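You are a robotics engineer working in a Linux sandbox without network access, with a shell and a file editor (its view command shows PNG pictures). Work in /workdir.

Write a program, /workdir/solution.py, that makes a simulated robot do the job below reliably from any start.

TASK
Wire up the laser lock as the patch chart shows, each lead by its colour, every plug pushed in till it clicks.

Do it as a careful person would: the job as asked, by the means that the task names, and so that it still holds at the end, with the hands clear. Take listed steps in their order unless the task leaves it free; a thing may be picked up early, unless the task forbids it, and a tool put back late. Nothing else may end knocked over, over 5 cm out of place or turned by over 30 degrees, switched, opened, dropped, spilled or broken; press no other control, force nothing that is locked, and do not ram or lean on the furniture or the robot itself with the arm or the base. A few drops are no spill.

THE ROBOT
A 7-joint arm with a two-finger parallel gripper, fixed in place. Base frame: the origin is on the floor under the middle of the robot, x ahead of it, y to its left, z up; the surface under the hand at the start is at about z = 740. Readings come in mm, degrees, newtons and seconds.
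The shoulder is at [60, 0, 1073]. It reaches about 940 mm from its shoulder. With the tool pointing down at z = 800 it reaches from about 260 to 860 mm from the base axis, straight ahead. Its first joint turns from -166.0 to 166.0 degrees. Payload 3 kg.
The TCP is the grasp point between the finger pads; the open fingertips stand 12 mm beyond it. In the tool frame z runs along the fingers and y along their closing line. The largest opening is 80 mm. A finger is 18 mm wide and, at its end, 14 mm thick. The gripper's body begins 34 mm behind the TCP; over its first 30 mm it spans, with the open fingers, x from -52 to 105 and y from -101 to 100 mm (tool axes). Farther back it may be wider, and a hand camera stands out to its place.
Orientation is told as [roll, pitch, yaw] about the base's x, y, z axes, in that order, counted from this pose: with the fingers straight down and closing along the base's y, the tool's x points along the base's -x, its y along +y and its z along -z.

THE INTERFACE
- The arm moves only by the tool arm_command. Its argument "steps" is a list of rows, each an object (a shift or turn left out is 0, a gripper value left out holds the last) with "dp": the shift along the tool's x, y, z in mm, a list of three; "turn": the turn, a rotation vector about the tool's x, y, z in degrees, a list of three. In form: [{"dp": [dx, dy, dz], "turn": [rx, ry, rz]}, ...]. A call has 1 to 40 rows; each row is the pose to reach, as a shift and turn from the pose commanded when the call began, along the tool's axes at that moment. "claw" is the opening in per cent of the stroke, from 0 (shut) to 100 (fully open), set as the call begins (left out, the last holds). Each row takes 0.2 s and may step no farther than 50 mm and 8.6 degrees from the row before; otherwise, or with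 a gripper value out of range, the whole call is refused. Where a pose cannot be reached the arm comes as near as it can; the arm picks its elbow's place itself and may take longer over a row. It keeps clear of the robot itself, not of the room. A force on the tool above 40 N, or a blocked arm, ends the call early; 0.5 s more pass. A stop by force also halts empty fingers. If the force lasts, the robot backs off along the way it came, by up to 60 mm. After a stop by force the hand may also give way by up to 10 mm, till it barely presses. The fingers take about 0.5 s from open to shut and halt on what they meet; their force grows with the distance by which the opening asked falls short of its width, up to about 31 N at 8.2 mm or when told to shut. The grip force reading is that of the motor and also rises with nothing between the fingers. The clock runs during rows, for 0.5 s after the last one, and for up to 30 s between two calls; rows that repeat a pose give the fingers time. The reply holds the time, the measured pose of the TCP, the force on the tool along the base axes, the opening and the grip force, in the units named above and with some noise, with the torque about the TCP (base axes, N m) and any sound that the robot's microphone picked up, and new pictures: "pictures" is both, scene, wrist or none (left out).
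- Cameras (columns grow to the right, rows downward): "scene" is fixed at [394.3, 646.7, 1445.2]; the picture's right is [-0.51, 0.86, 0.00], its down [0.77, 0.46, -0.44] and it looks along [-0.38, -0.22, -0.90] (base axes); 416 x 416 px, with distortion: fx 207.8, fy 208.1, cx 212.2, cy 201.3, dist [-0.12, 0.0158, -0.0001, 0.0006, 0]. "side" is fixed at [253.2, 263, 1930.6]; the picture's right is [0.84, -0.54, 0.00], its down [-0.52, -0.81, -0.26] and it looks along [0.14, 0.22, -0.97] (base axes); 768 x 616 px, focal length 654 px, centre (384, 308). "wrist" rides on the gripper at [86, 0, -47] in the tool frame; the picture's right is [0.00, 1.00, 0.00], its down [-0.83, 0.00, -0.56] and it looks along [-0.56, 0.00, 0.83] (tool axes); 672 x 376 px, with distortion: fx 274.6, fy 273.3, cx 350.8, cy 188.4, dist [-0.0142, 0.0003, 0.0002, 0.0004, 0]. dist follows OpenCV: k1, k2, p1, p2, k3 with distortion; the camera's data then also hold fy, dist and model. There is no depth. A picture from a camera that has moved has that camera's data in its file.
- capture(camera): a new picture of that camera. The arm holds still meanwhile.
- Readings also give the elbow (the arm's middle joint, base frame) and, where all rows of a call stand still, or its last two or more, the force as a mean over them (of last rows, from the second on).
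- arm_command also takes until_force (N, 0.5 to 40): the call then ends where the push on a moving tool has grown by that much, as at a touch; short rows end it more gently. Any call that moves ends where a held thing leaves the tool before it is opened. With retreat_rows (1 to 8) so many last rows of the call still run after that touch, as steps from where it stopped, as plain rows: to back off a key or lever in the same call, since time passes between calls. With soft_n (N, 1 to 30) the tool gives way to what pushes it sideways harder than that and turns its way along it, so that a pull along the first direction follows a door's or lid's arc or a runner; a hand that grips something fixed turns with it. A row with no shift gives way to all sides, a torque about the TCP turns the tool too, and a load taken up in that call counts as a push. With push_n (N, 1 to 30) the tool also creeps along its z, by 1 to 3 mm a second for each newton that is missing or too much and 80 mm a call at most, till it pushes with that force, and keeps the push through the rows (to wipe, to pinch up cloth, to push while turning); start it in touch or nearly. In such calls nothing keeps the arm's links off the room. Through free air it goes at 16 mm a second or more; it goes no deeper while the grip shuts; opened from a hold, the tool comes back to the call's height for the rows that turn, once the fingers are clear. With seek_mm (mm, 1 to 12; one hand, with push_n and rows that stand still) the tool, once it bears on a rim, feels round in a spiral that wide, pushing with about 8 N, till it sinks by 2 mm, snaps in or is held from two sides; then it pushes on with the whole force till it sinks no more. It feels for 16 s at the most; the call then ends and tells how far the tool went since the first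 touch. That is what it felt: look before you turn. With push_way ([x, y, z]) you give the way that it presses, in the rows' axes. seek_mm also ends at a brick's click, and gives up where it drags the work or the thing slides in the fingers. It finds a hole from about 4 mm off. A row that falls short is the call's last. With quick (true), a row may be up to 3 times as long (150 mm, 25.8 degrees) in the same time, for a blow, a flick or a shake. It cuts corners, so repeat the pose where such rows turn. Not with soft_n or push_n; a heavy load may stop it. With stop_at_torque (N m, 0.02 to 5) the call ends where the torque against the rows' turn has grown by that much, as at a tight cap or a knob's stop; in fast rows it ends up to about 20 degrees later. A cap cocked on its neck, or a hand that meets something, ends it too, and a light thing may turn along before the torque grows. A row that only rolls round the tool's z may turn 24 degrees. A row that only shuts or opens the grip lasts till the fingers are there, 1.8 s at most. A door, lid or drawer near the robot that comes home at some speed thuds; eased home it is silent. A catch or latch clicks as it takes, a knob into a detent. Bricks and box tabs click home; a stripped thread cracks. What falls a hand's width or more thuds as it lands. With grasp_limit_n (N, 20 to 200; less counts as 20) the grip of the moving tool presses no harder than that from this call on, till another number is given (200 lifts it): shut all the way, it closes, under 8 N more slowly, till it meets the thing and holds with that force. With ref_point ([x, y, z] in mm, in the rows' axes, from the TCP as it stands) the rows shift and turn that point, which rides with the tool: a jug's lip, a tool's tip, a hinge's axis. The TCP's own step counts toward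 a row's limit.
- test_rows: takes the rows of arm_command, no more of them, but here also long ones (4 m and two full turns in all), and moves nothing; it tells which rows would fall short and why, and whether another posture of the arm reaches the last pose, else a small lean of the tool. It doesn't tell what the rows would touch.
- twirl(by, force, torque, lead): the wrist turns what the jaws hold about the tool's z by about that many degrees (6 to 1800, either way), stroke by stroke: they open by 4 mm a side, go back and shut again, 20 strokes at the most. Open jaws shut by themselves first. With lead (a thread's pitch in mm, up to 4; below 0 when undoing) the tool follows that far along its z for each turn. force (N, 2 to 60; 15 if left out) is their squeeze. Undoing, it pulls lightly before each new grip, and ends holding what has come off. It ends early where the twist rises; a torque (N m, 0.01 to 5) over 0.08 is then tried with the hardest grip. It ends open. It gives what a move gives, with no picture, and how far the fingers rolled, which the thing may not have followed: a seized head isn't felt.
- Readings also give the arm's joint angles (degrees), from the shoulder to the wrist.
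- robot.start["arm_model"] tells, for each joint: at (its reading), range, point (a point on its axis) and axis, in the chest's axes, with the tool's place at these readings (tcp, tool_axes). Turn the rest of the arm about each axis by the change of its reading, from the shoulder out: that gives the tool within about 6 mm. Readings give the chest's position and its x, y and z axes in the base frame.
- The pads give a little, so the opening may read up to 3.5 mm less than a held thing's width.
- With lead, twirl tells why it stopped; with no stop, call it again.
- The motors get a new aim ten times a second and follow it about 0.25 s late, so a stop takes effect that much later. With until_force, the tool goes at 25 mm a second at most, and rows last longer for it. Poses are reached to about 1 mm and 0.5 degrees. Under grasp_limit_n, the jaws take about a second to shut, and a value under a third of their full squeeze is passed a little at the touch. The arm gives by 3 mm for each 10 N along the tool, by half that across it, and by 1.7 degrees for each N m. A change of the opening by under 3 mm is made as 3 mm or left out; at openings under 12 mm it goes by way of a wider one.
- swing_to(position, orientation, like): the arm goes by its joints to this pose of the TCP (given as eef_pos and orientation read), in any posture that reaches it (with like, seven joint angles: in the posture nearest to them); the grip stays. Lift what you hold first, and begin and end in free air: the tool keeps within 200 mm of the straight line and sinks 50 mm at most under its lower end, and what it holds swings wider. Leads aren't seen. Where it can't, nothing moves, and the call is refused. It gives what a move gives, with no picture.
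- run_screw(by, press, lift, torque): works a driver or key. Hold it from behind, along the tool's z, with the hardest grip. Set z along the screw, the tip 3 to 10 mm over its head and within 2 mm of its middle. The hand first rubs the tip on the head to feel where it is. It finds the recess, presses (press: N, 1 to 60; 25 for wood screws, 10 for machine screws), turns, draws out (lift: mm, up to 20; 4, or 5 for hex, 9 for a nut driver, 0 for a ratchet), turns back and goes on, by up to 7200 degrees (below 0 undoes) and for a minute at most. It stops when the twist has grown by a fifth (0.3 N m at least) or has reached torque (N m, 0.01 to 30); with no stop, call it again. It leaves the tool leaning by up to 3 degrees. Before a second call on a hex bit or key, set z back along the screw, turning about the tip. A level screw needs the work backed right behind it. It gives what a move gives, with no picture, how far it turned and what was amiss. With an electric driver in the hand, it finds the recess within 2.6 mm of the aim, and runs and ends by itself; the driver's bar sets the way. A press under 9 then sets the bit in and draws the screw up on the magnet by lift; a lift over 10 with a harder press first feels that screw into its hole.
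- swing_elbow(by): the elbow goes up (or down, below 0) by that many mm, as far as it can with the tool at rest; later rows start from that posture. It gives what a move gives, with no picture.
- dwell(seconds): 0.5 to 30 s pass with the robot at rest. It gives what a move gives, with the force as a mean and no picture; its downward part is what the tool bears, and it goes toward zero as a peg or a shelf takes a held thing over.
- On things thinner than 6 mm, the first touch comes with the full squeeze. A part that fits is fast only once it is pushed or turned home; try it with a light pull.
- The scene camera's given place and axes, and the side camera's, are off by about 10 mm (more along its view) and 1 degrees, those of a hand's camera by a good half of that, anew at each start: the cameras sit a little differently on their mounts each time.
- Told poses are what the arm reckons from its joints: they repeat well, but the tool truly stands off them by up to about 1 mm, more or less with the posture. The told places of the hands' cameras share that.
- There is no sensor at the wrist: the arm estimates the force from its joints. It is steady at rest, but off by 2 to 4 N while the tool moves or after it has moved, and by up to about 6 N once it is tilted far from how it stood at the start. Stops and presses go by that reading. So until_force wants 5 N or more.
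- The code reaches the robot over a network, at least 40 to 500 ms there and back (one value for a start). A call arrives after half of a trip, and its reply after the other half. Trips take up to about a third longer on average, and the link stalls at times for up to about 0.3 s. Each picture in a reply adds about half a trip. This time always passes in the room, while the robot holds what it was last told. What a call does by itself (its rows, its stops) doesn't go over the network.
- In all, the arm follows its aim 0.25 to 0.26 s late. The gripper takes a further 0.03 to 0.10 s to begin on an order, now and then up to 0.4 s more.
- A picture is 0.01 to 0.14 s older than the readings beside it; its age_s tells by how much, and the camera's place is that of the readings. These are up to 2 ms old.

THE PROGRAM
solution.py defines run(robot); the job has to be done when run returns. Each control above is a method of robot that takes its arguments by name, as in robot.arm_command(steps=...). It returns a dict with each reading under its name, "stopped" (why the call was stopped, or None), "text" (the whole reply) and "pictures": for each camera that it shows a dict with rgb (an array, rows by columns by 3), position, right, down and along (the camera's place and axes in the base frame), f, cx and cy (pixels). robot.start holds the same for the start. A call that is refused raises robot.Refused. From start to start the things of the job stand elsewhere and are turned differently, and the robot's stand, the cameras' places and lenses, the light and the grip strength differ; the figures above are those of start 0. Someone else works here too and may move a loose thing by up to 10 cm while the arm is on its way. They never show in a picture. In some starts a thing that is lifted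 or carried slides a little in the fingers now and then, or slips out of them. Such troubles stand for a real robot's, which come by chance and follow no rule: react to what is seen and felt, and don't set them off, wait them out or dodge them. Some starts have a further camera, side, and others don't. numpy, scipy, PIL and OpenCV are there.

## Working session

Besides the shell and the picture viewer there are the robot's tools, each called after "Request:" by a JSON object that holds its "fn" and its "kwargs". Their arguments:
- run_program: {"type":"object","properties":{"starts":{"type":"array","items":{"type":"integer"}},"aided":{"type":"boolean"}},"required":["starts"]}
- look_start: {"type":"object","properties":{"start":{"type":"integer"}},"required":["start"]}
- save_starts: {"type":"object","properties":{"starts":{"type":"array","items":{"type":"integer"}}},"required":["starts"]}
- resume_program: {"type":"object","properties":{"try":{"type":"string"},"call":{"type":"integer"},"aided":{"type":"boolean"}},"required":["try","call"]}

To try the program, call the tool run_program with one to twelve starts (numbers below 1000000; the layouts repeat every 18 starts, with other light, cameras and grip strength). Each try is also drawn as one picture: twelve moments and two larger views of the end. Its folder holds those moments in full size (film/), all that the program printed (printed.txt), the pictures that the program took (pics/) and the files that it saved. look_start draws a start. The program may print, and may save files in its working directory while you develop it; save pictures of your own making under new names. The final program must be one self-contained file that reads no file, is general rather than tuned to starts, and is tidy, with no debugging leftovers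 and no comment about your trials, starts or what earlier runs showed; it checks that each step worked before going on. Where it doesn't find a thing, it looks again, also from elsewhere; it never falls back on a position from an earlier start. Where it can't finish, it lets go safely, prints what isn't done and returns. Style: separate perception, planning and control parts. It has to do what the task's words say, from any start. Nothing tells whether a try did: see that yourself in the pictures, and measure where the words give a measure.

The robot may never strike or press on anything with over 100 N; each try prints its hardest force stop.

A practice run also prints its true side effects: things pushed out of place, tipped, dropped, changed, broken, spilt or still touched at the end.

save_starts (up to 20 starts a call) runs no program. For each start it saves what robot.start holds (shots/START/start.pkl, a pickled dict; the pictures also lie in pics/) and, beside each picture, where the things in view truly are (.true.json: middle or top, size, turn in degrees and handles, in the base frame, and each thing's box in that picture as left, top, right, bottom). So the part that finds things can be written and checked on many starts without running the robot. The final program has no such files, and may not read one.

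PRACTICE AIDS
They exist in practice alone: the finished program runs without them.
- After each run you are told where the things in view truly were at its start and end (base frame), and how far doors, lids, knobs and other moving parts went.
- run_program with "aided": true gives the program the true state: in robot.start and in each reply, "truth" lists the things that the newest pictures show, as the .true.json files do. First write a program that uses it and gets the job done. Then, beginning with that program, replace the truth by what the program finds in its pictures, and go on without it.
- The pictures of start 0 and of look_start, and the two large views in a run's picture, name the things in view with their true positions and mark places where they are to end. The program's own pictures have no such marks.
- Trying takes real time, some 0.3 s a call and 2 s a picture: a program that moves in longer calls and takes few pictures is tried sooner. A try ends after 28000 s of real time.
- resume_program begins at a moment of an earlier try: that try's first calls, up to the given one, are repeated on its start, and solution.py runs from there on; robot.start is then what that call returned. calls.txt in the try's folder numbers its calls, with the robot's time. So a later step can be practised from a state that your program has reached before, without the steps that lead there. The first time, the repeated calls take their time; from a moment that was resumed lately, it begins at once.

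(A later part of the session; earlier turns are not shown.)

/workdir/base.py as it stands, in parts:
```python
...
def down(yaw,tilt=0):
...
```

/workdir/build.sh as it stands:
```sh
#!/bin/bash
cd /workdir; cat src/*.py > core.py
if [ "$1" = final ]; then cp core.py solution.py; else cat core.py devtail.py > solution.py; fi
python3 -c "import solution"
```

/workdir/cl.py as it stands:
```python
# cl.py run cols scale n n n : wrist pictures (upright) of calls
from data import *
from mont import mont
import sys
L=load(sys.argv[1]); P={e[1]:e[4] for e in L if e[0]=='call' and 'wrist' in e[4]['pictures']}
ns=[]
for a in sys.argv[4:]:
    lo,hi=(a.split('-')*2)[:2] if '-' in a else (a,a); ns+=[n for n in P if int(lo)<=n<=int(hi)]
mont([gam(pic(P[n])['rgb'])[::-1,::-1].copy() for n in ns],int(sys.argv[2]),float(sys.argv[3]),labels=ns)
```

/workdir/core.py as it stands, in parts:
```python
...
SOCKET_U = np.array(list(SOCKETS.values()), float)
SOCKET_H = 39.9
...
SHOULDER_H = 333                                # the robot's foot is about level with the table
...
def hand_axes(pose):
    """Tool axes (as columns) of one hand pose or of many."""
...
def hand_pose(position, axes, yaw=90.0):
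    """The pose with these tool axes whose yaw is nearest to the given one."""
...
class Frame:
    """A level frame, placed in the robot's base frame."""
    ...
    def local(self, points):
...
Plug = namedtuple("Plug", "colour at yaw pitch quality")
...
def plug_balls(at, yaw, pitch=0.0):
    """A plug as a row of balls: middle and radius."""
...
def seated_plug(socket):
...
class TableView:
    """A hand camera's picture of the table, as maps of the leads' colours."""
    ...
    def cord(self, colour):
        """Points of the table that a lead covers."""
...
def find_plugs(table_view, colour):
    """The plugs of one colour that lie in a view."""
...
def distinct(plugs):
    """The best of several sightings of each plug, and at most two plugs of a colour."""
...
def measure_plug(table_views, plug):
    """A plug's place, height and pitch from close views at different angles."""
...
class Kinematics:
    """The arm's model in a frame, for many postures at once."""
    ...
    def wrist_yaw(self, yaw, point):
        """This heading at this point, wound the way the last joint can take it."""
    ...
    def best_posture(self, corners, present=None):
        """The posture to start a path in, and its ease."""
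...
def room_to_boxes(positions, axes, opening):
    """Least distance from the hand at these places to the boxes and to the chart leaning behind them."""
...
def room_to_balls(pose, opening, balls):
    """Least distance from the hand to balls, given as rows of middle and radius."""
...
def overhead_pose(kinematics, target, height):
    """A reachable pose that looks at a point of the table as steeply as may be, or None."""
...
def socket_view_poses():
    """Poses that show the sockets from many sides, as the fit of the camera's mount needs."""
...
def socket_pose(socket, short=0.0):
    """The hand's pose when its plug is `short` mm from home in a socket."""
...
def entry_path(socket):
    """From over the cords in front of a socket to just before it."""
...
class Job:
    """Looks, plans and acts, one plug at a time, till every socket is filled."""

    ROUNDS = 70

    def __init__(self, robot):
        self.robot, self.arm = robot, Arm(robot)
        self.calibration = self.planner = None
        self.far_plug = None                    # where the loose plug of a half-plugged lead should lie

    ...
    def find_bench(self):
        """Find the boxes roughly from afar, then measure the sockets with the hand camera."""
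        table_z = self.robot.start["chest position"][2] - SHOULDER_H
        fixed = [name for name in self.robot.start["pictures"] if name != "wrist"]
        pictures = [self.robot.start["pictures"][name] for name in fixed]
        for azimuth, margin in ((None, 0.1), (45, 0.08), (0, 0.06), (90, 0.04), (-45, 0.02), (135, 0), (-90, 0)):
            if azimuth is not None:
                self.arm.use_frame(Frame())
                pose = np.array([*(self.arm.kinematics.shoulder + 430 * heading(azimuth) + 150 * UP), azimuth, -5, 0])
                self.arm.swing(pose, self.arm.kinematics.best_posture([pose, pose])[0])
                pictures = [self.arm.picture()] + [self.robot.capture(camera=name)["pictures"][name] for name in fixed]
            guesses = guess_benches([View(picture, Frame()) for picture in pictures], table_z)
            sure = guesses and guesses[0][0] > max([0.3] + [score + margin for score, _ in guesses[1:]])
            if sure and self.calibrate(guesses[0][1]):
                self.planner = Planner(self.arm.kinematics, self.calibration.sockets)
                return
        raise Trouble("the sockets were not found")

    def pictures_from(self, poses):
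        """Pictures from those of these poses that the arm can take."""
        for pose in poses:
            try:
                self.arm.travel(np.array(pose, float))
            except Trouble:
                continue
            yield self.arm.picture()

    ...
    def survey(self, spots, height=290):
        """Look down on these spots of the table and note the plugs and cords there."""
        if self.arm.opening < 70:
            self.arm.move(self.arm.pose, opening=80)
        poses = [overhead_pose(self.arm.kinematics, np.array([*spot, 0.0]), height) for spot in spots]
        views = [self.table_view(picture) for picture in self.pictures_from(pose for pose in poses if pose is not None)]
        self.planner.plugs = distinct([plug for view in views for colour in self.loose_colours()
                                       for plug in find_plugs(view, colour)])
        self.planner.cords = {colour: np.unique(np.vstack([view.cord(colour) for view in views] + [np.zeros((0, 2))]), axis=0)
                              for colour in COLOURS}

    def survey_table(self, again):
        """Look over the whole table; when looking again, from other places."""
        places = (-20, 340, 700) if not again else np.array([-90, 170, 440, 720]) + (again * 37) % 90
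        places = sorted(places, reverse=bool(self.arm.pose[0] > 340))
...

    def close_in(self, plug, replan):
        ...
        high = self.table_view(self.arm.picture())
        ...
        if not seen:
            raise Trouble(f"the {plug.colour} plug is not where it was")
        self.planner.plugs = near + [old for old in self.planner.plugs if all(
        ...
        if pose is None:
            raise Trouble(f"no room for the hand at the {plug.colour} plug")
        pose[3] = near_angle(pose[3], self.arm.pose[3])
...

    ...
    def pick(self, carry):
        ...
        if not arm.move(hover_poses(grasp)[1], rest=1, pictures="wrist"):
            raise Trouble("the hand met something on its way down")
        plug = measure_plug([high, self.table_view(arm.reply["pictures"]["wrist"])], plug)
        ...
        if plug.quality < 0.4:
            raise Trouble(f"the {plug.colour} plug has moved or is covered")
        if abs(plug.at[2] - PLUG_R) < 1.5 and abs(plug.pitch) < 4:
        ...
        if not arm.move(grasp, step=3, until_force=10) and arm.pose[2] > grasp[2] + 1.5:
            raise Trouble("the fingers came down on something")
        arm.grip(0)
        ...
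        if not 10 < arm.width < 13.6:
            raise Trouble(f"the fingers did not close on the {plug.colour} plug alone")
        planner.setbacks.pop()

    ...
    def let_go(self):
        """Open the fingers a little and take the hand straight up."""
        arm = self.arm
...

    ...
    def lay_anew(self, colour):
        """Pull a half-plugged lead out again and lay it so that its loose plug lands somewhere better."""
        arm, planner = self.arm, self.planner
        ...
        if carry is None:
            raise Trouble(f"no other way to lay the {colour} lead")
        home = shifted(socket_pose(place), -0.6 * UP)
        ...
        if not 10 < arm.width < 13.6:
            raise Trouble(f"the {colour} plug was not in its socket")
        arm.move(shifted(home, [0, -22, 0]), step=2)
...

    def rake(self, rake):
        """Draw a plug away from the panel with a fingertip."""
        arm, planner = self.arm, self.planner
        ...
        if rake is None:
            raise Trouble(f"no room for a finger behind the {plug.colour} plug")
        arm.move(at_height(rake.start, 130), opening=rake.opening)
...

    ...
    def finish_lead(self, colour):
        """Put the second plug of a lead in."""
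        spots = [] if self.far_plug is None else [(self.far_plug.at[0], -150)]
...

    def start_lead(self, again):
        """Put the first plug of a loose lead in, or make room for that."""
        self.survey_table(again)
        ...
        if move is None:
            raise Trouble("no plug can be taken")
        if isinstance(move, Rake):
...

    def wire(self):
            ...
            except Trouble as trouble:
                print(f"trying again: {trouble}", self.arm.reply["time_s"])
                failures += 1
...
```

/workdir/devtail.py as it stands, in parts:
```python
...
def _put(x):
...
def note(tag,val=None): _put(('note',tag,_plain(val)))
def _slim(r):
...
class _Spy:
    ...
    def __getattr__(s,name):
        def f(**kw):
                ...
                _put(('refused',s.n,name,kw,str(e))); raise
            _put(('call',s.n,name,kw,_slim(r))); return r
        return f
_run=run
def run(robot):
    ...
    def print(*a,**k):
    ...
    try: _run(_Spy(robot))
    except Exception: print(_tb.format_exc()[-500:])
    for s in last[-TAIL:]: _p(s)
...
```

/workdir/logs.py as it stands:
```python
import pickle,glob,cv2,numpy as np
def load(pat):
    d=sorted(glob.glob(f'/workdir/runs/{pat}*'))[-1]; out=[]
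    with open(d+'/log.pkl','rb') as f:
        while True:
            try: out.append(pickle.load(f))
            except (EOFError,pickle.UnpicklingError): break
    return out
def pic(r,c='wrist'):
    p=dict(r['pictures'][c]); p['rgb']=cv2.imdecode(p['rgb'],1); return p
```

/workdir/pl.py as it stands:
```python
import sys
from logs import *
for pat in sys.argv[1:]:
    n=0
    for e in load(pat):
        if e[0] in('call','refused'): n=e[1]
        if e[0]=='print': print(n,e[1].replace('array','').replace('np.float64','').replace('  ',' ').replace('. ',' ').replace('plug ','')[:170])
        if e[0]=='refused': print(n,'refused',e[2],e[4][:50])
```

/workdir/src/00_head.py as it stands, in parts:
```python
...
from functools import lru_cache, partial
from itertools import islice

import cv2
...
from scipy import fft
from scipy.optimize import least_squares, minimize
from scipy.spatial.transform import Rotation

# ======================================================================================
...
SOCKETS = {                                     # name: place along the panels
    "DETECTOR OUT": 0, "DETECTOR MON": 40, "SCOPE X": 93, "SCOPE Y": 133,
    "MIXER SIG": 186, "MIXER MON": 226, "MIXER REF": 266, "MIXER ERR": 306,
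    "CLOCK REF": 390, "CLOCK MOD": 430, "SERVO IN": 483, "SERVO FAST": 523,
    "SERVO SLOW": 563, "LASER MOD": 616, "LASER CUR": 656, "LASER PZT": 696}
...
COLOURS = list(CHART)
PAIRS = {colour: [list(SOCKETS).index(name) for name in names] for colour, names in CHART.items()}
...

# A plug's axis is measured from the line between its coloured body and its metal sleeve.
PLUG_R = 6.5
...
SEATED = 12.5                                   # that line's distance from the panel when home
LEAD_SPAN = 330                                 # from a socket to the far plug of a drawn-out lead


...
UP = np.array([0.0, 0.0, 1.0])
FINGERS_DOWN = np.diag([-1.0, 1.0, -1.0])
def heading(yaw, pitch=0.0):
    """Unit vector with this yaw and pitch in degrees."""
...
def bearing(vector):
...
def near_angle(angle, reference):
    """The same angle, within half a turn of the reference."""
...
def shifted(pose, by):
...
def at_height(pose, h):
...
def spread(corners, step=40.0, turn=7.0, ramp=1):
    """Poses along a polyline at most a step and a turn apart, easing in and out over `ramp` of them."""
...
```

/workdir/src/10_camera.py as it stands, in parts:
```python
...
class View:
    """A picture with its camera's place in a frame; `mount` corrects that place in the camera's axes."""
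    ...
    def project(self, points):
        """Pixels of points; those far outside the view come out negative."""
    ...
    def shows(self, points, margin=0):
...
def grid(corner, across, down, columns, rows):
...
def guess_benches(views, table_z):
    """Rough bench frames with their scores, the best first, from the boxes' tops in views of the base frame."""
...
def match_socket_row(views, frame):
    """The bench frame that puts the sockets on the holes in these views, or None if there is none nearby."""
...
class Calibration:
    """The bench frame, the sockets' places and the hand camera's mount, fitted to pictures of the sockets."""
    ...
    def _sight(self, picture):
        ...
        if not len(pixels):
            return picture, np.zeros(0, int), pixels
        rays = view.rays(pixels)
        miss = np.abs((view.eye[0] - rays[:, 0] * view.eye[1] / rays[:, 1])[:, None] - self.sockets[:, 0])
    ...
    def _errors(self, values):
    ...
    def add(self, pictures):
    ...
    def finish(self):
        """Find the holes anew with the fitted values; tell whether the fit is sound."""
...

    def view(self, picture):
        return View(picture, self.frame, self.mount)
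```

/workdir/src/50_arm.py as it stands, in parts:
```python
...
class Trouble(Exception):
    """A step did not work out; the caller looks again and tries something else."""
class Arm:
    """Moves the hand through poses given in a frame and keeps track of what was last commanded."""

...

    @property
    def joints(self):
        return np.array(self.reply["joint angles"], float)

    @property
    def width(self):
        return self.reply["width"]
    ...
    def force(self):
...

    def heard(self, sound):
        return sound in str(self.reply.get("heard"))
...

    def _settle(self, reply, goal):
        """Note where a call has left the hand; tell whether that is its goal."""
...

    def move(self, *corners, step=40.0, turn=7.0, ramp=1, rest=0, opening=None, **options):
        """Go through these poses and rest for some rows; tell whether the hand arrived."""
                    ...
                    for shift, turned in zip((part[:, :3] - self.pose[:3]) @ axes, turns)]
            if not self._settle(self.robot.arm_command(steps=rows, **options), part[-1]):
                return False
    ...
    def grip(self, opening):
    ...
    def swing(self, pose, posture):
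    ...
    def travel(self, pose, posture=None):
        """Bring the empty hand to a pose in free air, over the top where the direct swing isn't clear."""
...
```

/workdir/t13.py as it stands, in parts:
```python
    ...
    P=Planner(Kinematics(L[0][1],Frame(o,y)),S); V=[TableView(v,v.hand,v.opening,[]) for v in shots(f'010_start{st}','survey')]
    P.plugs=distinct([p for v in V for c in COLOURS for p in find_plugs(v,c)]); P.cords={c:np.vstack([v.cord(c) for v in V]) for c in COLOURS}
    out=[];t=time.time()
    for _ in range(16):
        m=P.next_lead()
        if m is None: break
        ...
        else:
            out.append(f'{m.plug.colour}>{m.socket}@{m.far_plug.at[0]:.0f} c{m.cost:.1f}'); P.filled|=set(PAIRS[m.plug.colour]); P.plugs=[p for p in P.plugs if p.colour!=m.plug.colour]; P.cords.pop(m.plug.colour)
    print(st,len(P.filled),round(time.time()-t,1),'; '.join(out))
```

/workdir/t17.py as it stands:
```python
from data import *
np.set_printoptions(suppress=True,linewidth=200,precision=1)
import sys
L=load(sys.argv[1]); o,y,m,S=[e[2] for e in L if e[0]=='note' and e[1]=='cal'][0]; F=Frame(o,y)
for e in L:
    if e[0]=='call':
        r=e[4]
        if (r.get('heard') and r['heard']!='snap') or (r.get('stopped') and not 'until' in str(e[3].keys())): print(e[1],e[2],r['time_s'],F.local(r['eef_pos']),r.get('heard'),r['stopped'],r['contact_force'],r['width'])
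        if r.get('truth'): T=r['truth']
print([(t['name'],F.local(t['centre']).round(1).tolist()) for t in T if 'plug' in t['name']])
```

View /workdir/v/a.png

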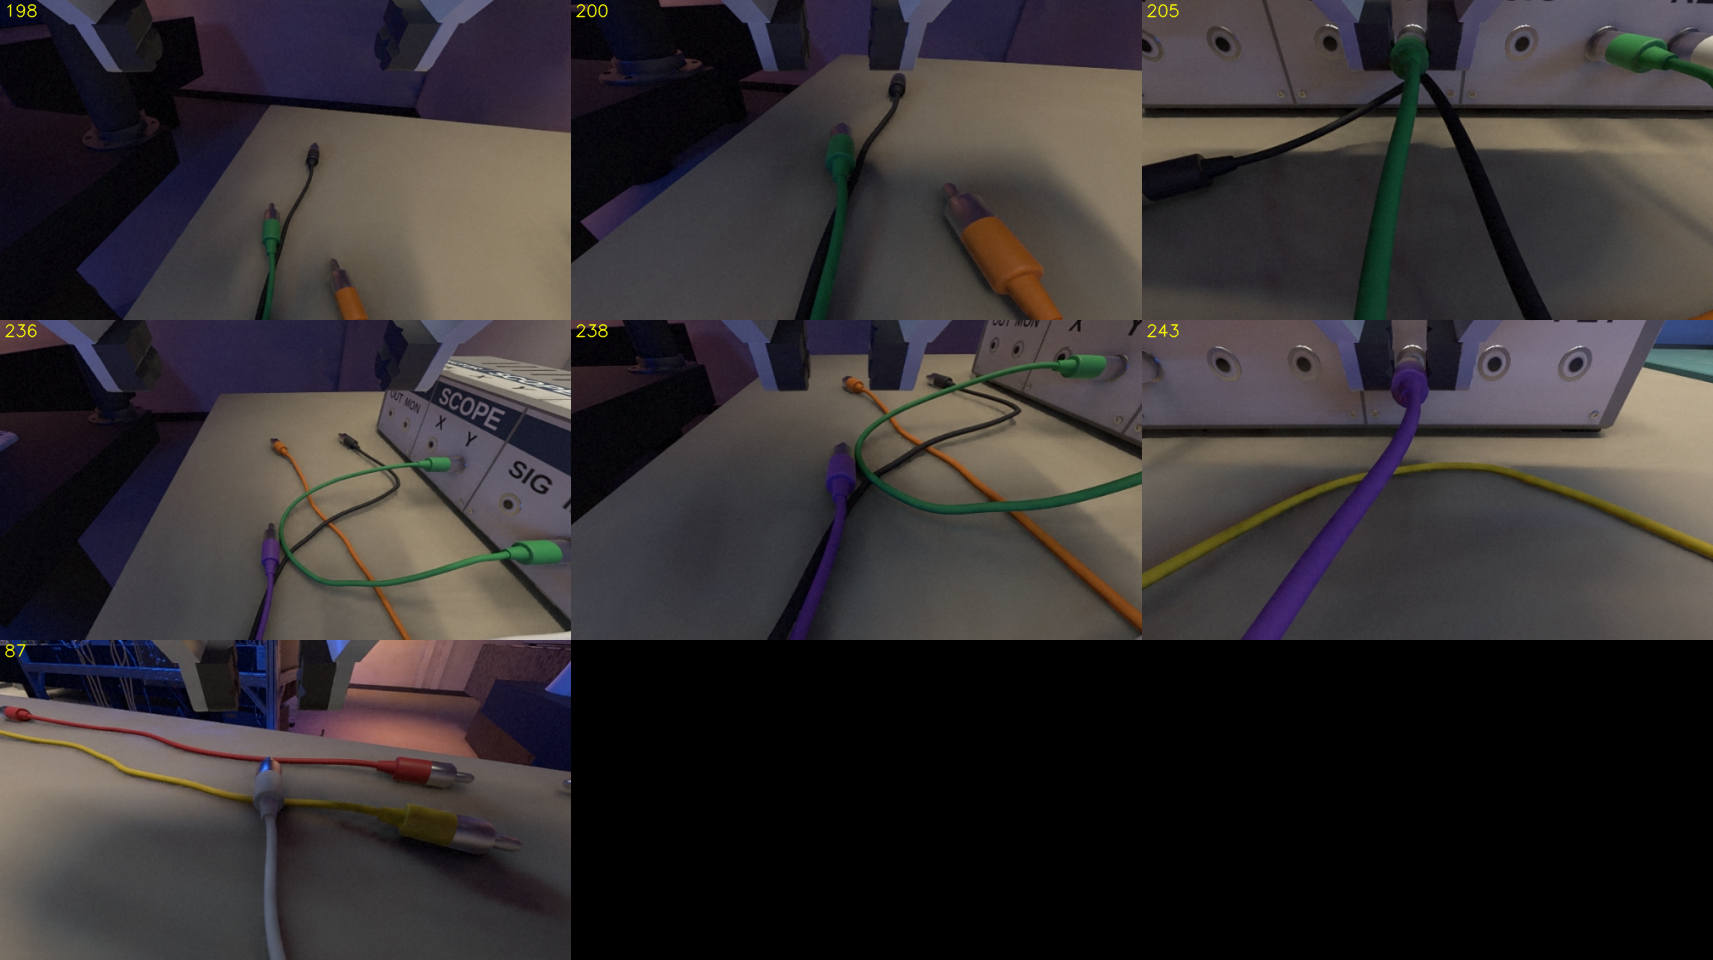

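```bash
cd /workdir && cat > t18.py <<'EOF'
from data import *
np.set_printoptions(suppress=True,linewidth=200,precision=1)
for pat in ('013_start126','013_start129'):
    L=load(pat); o,y,m,S=[e[2] for e in L if e[0]=='note' and e[1]=='cal'][0]; F=Frame(o,y); last=None
    print(S[[7,8,9,15]])
    for e in L:
        if e[0]=='call':
            for t in e[4].get('truth',[]):
                if t['name']=='white plug' and np.linalg.norm(F.local(t['centre'])-[390,-13,40])<8:
                    s=(F.local(t['centre']).round(1).tolist(),t.get('size'),t['yaw'])
                    if s!=last: print(e[1],s); last=s
for e in L:
    if e[0]=='call' and 136<=e[1]<=143: print(e[1],e[2],len(e[3].get('steps',[])),e[4]['time_s'],F.local(e[4]['eef_pos']),e[4]['orientation'],e[4]['width'],e[4]['stopped'],e[4]['joint angles'])
EOF
python3 t18.py; python3 top.py 013_start129 364 770
```

```text
[[306.    0.   39.9]
 [390.    0.1  39.9]
 [430.    0.1  39.9]
 [696.    0.   39.9]]
117 ([391.0, -13.0, 40.2], [13.0, 13.0, 46.0], 170.0)
118 ([391.0, -13.0, 40.2], [13.0, 13.0, 46.0], 171.0)
130 ([391.0, -13.0, 40.2], [13.0, 13.0, 46.0], 174.0)
132 ([391.0, -13.0, 40.2], [13.0, 13.0, 46.0], 175.0)
155 ([391.0, -13.0, 40.2], [13.0, 13.0, 46.0], 176.0)
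225 ([391.0, -13.0, 40.2], [13.0, 13.0, 46.0], 177.0)
344 ([390.0, -15.0, 40.2], [13.0, 13.0, 46.0], 173.0)
398 ([390.0, -15.0, 40.2], [13.0, 13.0, 46.0], 174.0)
[[306.    0.   39.9]
 [390.1   0.   39.9]
 [430.1   0.   39.9]
 [696.1   0.1  39.9]]
217 ([390.8, -14.6, 40.2], [13.0, 13.0, 46.0], 1.0)
136 arm_command 3 270.6 [ 380.  -134.    57.8] [0.0, -21.0, 163.5] 20.5 None [37.2, 33.8, 14.9, 115.6, 16.8, 41.2, -126.9]
137 arm_command 1 271.6 [ 378.7 -134.    32.7] [-0.1, -20.9, 164.6] 20.5 None [37.3, 37.2, 14.9, 114.6, 16.0, 39.2, -128.0]
138 arm_command 6 273.4 [ 379.3 -133.5   18.1] [-0.1, -20.9, 164.6] 20.7 None [37.3, 39.2, 14.9, 113.9, 15.8, 37.8, -128.2]
139 arm_command 3 274.8 [ 379.2 -133.2   18. ] [-0.2, -20.9, 164.6] 11.3 None [38.5, 39.0, 13.7, 113.9, 17.1, 37.9, -129.1]
140 arm_command 20 279.3 [ 476.5 -156.4  410.3] [0.1, -5.9, 167.3] 11.3 None [34.1, 11.7, 12.8, 91.5, 2.5, 80.3, -121.1]
141 arm_command 18 282.2 [ 661.5 -181.6  409.5] [0.1, -6.0, 153.6] 11.3 None [31.9, 51.6, 5.2, 27.4, 1.1, 104.0, -118.1]
142 arm_command 32 289.4 [425.  -42.2  50.2] [0.1, -21.0, 90.2] 11.3 None [48.3, 41.3, 9.6, 109.2, 24.8, 14.1, -59.0]
143 arm_command 3 290.6 [424.6 -42.   50.1] [0.1, -21.0, 90.2] 23.3 None [48.4, 41.3, 9.6, 109.2, 24.9, 14.0, -58.9]
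```

View /workdir/v/a.png

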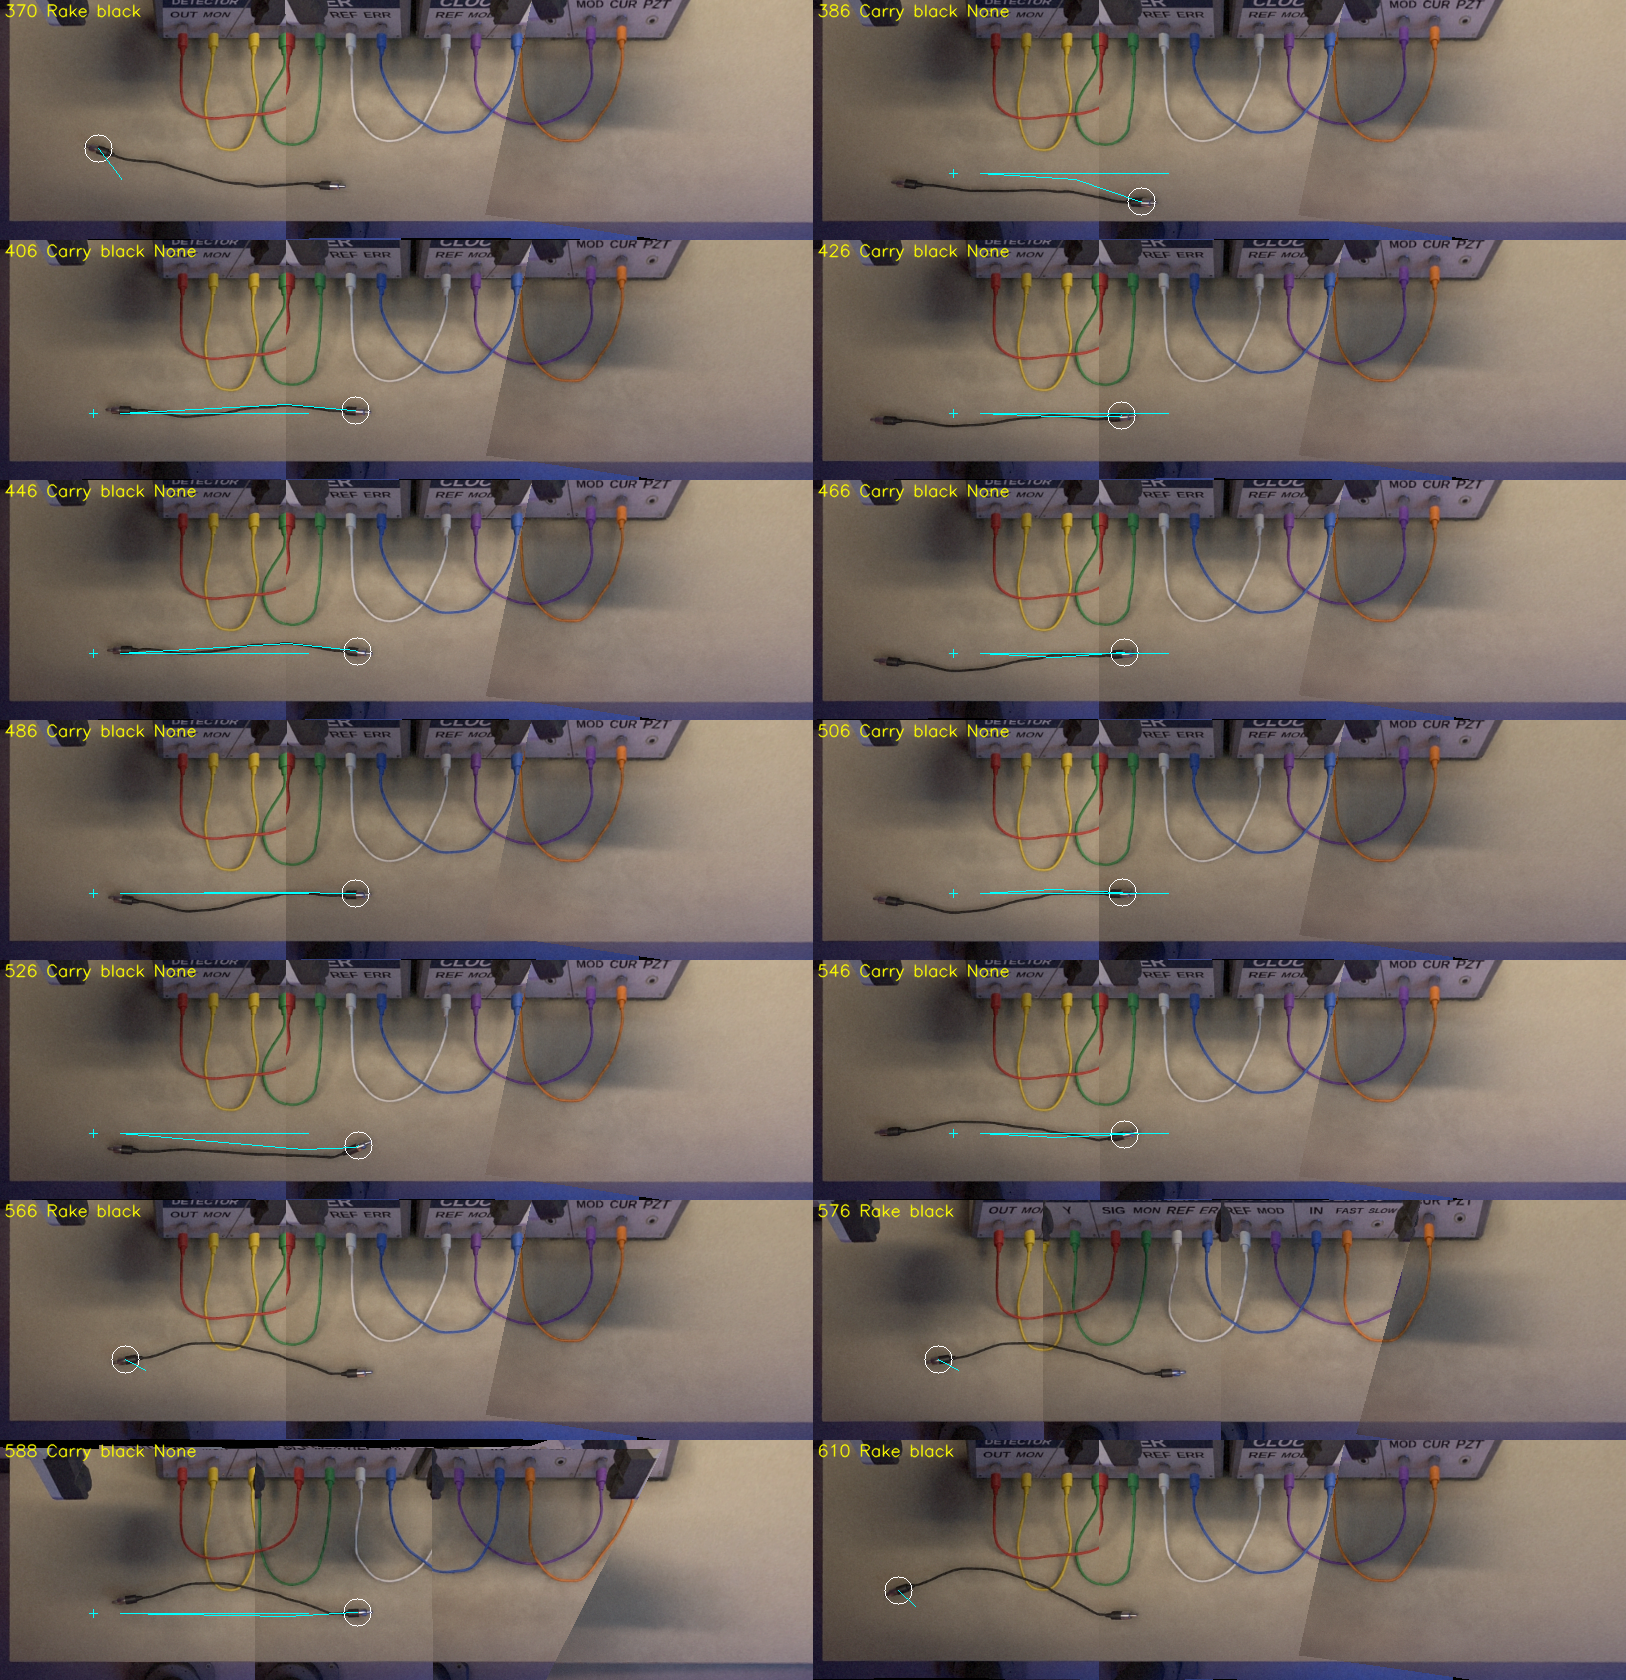

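```bash
cd /workdir
cat > t19.py <<'EOF'
from data import *
np.set_printoptions(suppress=True,linewidth=200,precision=1)
Fs=pickle.load(open('frames.pkl','rb')); print(type(Fs), list(Fs.items())[0] if isinstance(Fs,dict) else Fs[0])
def rolled(pose,about,roll):
    R=Rotation.from_euler('y',roll,degrees=True).as_matrix()
    return hand_pose(about+R@(pose[:3]-about),R@hand_axes(pose))
for st in range(18):
    s=pickle.load(open(f'shots/{st}/start.pkl','rb')); tz=s['chest position'][2]-SHOULDER_H
    F=guess_benches([View(s['pictures'][c],Frame()) for c in s['pictures'] if c!='wrist'],tz)[0][1]; F=Frame(F.origin,round(F.yaw/45)*45)
    K=Kinematics(s,F); o=[]
    for k in (0,14,15):
        S=np.array([SOCKET_U[k],0,SOCKET_H]); sg=-np.sign(S[0]-K.shoulder[0])
        o.append([int(max(-99,K.best_posture([rolled(p,S,sg*r) for p in entry_path(S)+[socket_pose(S,-5)]])[1])) for r in (0,8,16,24)])
    print(st,K.shoulder[:2].round(),o)
EOF
python3 t19.py
```

```text
<class 'dict'> (0, (np.float64(90.0), array([-51., 603.])))
0 [ 111. -603.] [[26, 26, 25, 25], [30, 30, 30, 30], [28, 30, 30, 30]]
1 [ 163. -607.] [[30, 27, 25, 23], [30, 30, 30, 30], [30, 30, 30, 30]]
2 [  99. -611.] [[28, 27, 26, 26], [30, 30, 30, 30], [22, 28, 30, 30]]
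3 [  51. -603.] [[27, 26, 27, 28], [22, 28, 30, 30], [-99, -99, 21, 25]]
4 [  77. -547.] [[22, 20, 20, 21], [30, 30, 30, 30], [30, 30, 30, 30]]
5 [  91. -515.] [[19, 17, 30, 30], [30, 30, 30, 30], [30, 30, 30, 30]]
6 [ 195. -591.] [[29, 27, 23, 20], [30, 30, 30, 27], [30, 30, 30, 30]]
7 [ 199. -607.] [[29, 29, 25, 22], [30, 30, 30, 29], [30, 30, 30, 30]]
8 [ 386. -611.] [[30, 30, 30, 25], [30, 30, 27, 22], [30, 30, 28, 23]]
9 [ 155. -647.] [[30, 30, 29, 28], [30, 30, 30, 30], [28, 30, 30, 30]]
10 [ 107. -563.] [[25, 22, 20, 20], [30, 30, 30, 30], [30, 30, 30, 30]]
11 [  53. -551.] [[22, 21, 21, 23], [30, 30, 30, 30], [23, 29, 30, 30]]
12 [ 151. -611.] [[30, 28, 25, 24], [30, 30, 30, 30], [30, 30, 30, 30]]
13 [ 198. -510.] [[24, 19, 30, 30], [30, 30, 29, 20], [30, 30, 30, 23]]
14 [ 379. -623.] [[30, 30, 30, 26], [30, 30, 28, 24], [30, 30, 30, 24]]
15 [ 147. -607.] [[30, 27, 25, 24], [30, 30, 30, 30], [30, 30, 30, 30]]
16 [ 159. -655.] [[30, 30, 30, 29], [30, 30, 30, 30], [27, 30, 30, 30]]
17 [ 405. -609.] [[30, 30, 30, 26], [30, 30, 26, 22], [30, 30, 27, 22]]
```

```bash
cd /workdir && cat > src/40_plan.py <<'EOF'
# ======================================================================================
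# Planning: grasps, carries and rakes
# ======================================================================================

# The hand holds a plug leaning forward, so that its body clears the boxes when the plug goes in,
# and with the very tips of its fingers, so that they can pass over cords that lie beside the plug.
GRIP_TILT, GRIP_BACK, GRIP_RISE = 21.0, 10.5, 10.4      # the TCP lies behind and over the plug's origin
GRIP_OPENING = 21.0
HANG_H = 410.0                                          # at this height the far plug hangs free
MIN_EASE = 5.0
SCATTER = grid([-40, -22], [20, 0], [0, 11], 5, 5).reshape(-1, 2)       # of a plug that is laid or raked

# A carry without a socket takes its plug backward and only lays the lead down in a better place.
Carry = namedtuple("Carry", "plug socket grasp path posture cost far_plug")
Rake = namedtuple("Rake", "plug opening start stroke posture cost")


def fingertip_drop(tilt):
    """How far the fingers' lowest edge lies under the TCP."""
    return 12 * np.cos(np.radians(tilt)) + 9 * np.sin(np.radians(tilt))


def grip_pose(at, yaw, pitch=0.0):
    """The hand's pose when it holds a plug that lies so."""
    position = at - GRIP_BACK * heading(yaw, pitch) + GRIP_RISE * heading(yaw, pitch + 90)
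    return np.array([*position, yaw, GRIP_TILT + pitch, 0])


def socket_pose(socket, roll, short=0.0, rise=0.0):
    """The hand's pose, rolled about the plug, when that is `short` mm from home and held `rise` mm low."""
    pose = grip_pose(np.array([0, -SEATED - short, 0.6 + rise]), 90.0)
    turn = Rotation.from_euler("y", roll, degrees=True).as_matrix()
    return hand_pose(socket + turn @ pose[:3], turn @ hand_axes(pose))


def hover_poses(grasp):
    """Two poses over a grasp from which the hand camera sees the plug well."""
    return [at_height(shifted(grasp, -20 * heading(grasp[3])), 140), at_height(grasp, 58)]


def other_socket(socket):
    return next(sum(pair) - socket for pair in PAIRS.values() if socket in pair)


def under_loop(points, colour, margin=35):
    """Whether the loop that a lead makes between its sockets comes to lie over these points."""
    low, high = sorted(SOCKET_U[PAIRS[colour]])
    return (np.abs(points[..., 0] - (low + high) / 2) < (high - low) / 2 + margin) \
        & (points[..., 1] > 0.28 * (high - low) - 182 - margin / 3)


class Planner:
    """Chooses the next move from the plugs and cords that lie on the table and the sockets that are filled."""

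    def __init__(self, kinematics, sockets):
        self.kinematics, self.sockets = kinematics, sockets
        self.rolls = [self._roll_for(socket) for socket in sockets]
        self.plugs, self.cords, self.filled = [], {}, set()
        self.setbacks = []                      # what was tried, on which colour, and where

    # ---- what is known

    def note_setback(self, what, plug):
        self.setbacks.append((what, plug.colour, plug.at))

    def _setbacks(self, what, plug, within=30):
        return sum(kind == what and colour == plug.colour and np.linalg.norm(at - plug.at) < within
                   for kind, colour, at in self.setbacks)

    def filled_of(self, colour):
        return [socket for socket in PAIRS[colour] if socket in self.filled]

    def _covered(self, points, margin=35):
        """Whether any of these points lies under a finished lead."""
        return any(under_loop(points, colour, margin).any() for colour in COLOURS if len(self.filled_of(colour)) == 2)

    def _to_other_cords(self, points, colour):
        return np.min([tree.query(points[..., :2])[0] for other, tree in self.cords.items() if other != colour], axis=0)

    def _obstacles(self, plug, filled):
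        """All other plugs as balls, with the first stretch of cord of those that are in."""
        balls = [plug_balls(other.at, other.yaw, other.pitch) for other in self.plugs
                 if other.colour != plug.colour or np.linalg.norm(other.at - plug.at) > 25]
        for socket in self.sockets[sorted(filled)]:
            balls += [plug_balls(seated_plug(socket), 90), [[*(socket - [0, 42, 1]), 2]]]
        return np.vstack(balls + [np.zeros((0, 4))])

    def _crowding(self, spot, colour):
        """How much a plug that is aimed at this spot stands to be hemmed in or to reach the table's edge."""
        spots = spot[:2] + SCATTER
        others = np.array([other.at[:2] for other in self.plugs if other.colour != colour] + [[np.inf, 0]])
        by_plug = np.linalg.norm((spots[:, None] - others) / [55, 32], axis=2).min(axis=1) < 1
        return np.mean(6 * by_plug + 3 * (self._to_other_cords(spots, colour) < 14)
                       + 5 * (spots[:, 1] < -245) + 5 * (spots[:, 1] > -130))

    # ---- poses and paths

    def _roll_for(self, socket):
        """The least roll toward the shoulder with which the arm reaches a socket."""
        rolls = np.sign(self.kinematics.shoulder[0] - socket[0]) * np.array([0, 5, 9, 12, 15, 18])
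        eases = [self.kinematics.best_posture([socket_pose(socket, roll, short) for short in (40, -8)])[1] for roll in rolls]
        return rolls[np.argmax(np.minimum(eases, 12))]

    def at_socket(self, socket, short=0.0, rise=0.0):
        return socket_pose(self.sockets[socket], self.rolls[socket], short, rise)

    def entry_path(self, socket):
        """From over the cords in front of a socket to just before it."""
        before = self.at_socket(socket, 18)
        return [shifted(before, [0, -22, 38]), shifted(before, [0, -3, 14]), before]

    def grasp(self, plug, filled=None, backward=False):
        """The pose that takes this plug without touching anything else, or None."""
        balls = self._obstacles(plug, self.filled if filled is None else filled)
        body = plug.at - np.outer([0, 8, 16], heading(plug.yaw))
        lowest = 4.5 if self._to_other_cords(body, plug.colour).min() < 14 else 1.5
        if backward:
            plug = plug._replace(at=plug.at - 14.5 * heading(plug.yaw, plug.pitch), yaw=plug.yaw + 180, pitch=-plug.pitch)
        for twist in (0, -6, 6, -12, 12):
            pose = grip_pose(plug.at, self.kinematics.wrist_yaw(plug.yaw, plug.at), plug.pitch)
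            pose[2:4] = max(pose[2], fingertip_drop(pose[4]) + lowest), pose[3] + twist
            if room_to_boxes(pose[None, :3], hand_axes([pose]), GRIP_OPENING) > 4 and all(
                    room_to_balls(shifted(pose, rise * UP), GRIP_OPENING, balls) > 0.5 for rise in (0, 15, 30)):
                return pose
        return None

    def _feasible(self, grasp, path):
        """The posture for taking a plug and carrying it along a path, and a cost for its lack of ease."""
        poses = spread([grasp, *path])
        if room_to_boxes(poses[:, :3], hand_axes(poses), 13) < 2.5:
            return None, np.inf
        posture, ease = self.kinematics.best_posture([*hover_poses(grasp), grasp, *path])
        return (posture, max(0, 15 - ease) / 8) if ease > MIN_EASE else (None, np.inf)

    def _lifting(self, grasp, onward=-100):
        """Raise a lead till it hangs, going `onward` along the hand's heading, and end where the arm moves easily."""
        spot = grasp[:2] + onward * heading(grasp[3])[:2]
        out = np.array([spot[0], np.clip(spot[1], -220, -170)]) - self.kinematics.shoulder[:2]
        out *= np.clip(np.linalg.norm(out), 400, 660) / np.linalg.norm(out)
        return [shifted(grasp, 25 * UP), np.array([*(self.kinematics.shoulder[:2] + out), HANG_H, grasp[3], 6, 0])]

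    @staticmethod
    def _laying(landing, end, yaw):
        """Set a hanging lead's far plug down at the landing and draw the lead out toward an end pose."""
        line = np.r_[end[:2] - landing[:2], 0]
        length = np.linalg.norm(line)
        return [np.array([*(landing + line * min(1, along / length))[:2], h, yaw + turned * (end[3] - yaw), tilt, 0])
                for along, h, turned, tilt in ((53, HANG_H, 0, 6), (53, 355, 0, 6), (110, 335, 0, 6), (180, 300, 0, 6),
                                               (255, 250, 0, 8), (300, 190, 0.3, 10), (length, 135, 0.85, 15))]

    def second_path(self, grasp, socket):
        """An arch over the plug that is in, which keeps the cord off the table till its loop is set down."""
        fixed, target = self.sockets[other_socket(socket)], self.sockets[socket]
        out = grasp[:2] - fixed[:2]
        top = 50 + np.sqrt(np.clip(225 ** 2 - (target[0] - fixed[0]) ** 2, 0, 170 ** 2))
        return [shifted(grasp, 25 * UP),
                np.array([fixed[0] + 0.72 * out[0], min(0.8 * out[1], -135), 150, grasp[3], 12, 0]),
                np.array([fixed[0] + 0.3 * out[0], -130, 230, (grasp[3] + 90) / 2, 8, 0]),
                np.array([target[0], -120, top, 90, 10, 0]),
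                np.array([target[0], -105, 115, 90, 15, 0]), *self.entry_path(socket)]

    # ---- carries

    def _landings(self, colour):
        """Ways to lay a lead out from one of its sockets: cost, socket, landing and far plug, cheapest first."""
        ways = []
        for socket, side, lane in product(PAIRS[colour], (-1, 1), (185, 205, 225, 238)):
            landing = self.sockets[socket] * [1, 0, 0] + [side * np.sqrt(350 ** 2 - lane ** 2), -lane, 0]
            spot = landing + [-side * 30, 15, PLUG_R]
            if -195 < landing[0] < 880:
                far = Plug(colour, spot, self.kinematics.wrist_yaw(90 - side * 105, spot), 0.0, 1.0)
                grasps = [grip_pose(spot, far.yaw), grip_pose(spot - [side * 25, 0, 0], far.yaw - side * 20)]
                costs = [self._feasible(grasp, self.second_path(grasp, other_socket(socket)))[1] for grasp in grasps]
                crossed = side * (other_socket(socket) - socket) < 0
                cost = min(costs[0], 8) + min(costs[1], 2) + self._crowding(spot, colour) + 1.2 * crossed
                ways.append((cost + abs(lane - 205) / 80 + 2 * self._setbacks("landing", far), socket, landing, far))
        return sorted(ways, key=lambda way: way[0])

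    def first_carry(self, plug, grasp):
        """The best way to put a loose lead's plug in, with the far plug left easy to take, or None."""
        trapped = self._covered(self.cords[plug.colour].data, 0)      # then the lead is drawn out rather than peeled up
        best = None
        for cost, socket, landing, far in self._landings(plug.colour):
            entry = self.entry_path(socket)
            laying = self._laying(landing, entry[0], near_angle(bearing(entry[0][:2] - landing[:2]), 90))
            for extra, onward in ((0, 40), (1, -100)) if trapped else ((0, -100),):
                if best is None or cost + extra < best.cost:
                    path = self._lifting(grasp, onward) + laying + entry
                    posture, strain = self._feasible(grasp, path)
                    if posture is not None and (best is None or cost + extra + strain < best.cost):
                        best = Carry(plug, socket, grasp, path, posture, cost + extra + strain, far)
        return best

    def second_carry(self, plug):
        """The way to put a half-plugged lead's loose plug in, or None."""
        socket, = set(PAIRS[plug.colour]) - self.filled
        grasp = self.grasp(plug)
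        if grasp is None or self._setbacks("grasp", plug) > 1:
            return None
        path = self.second_path(grasp, socket)
        posture, cost = self._feasible(grasp, path)
        return None if posture is None else Carry(plug, socket, grasp, path, posture, cost, None)

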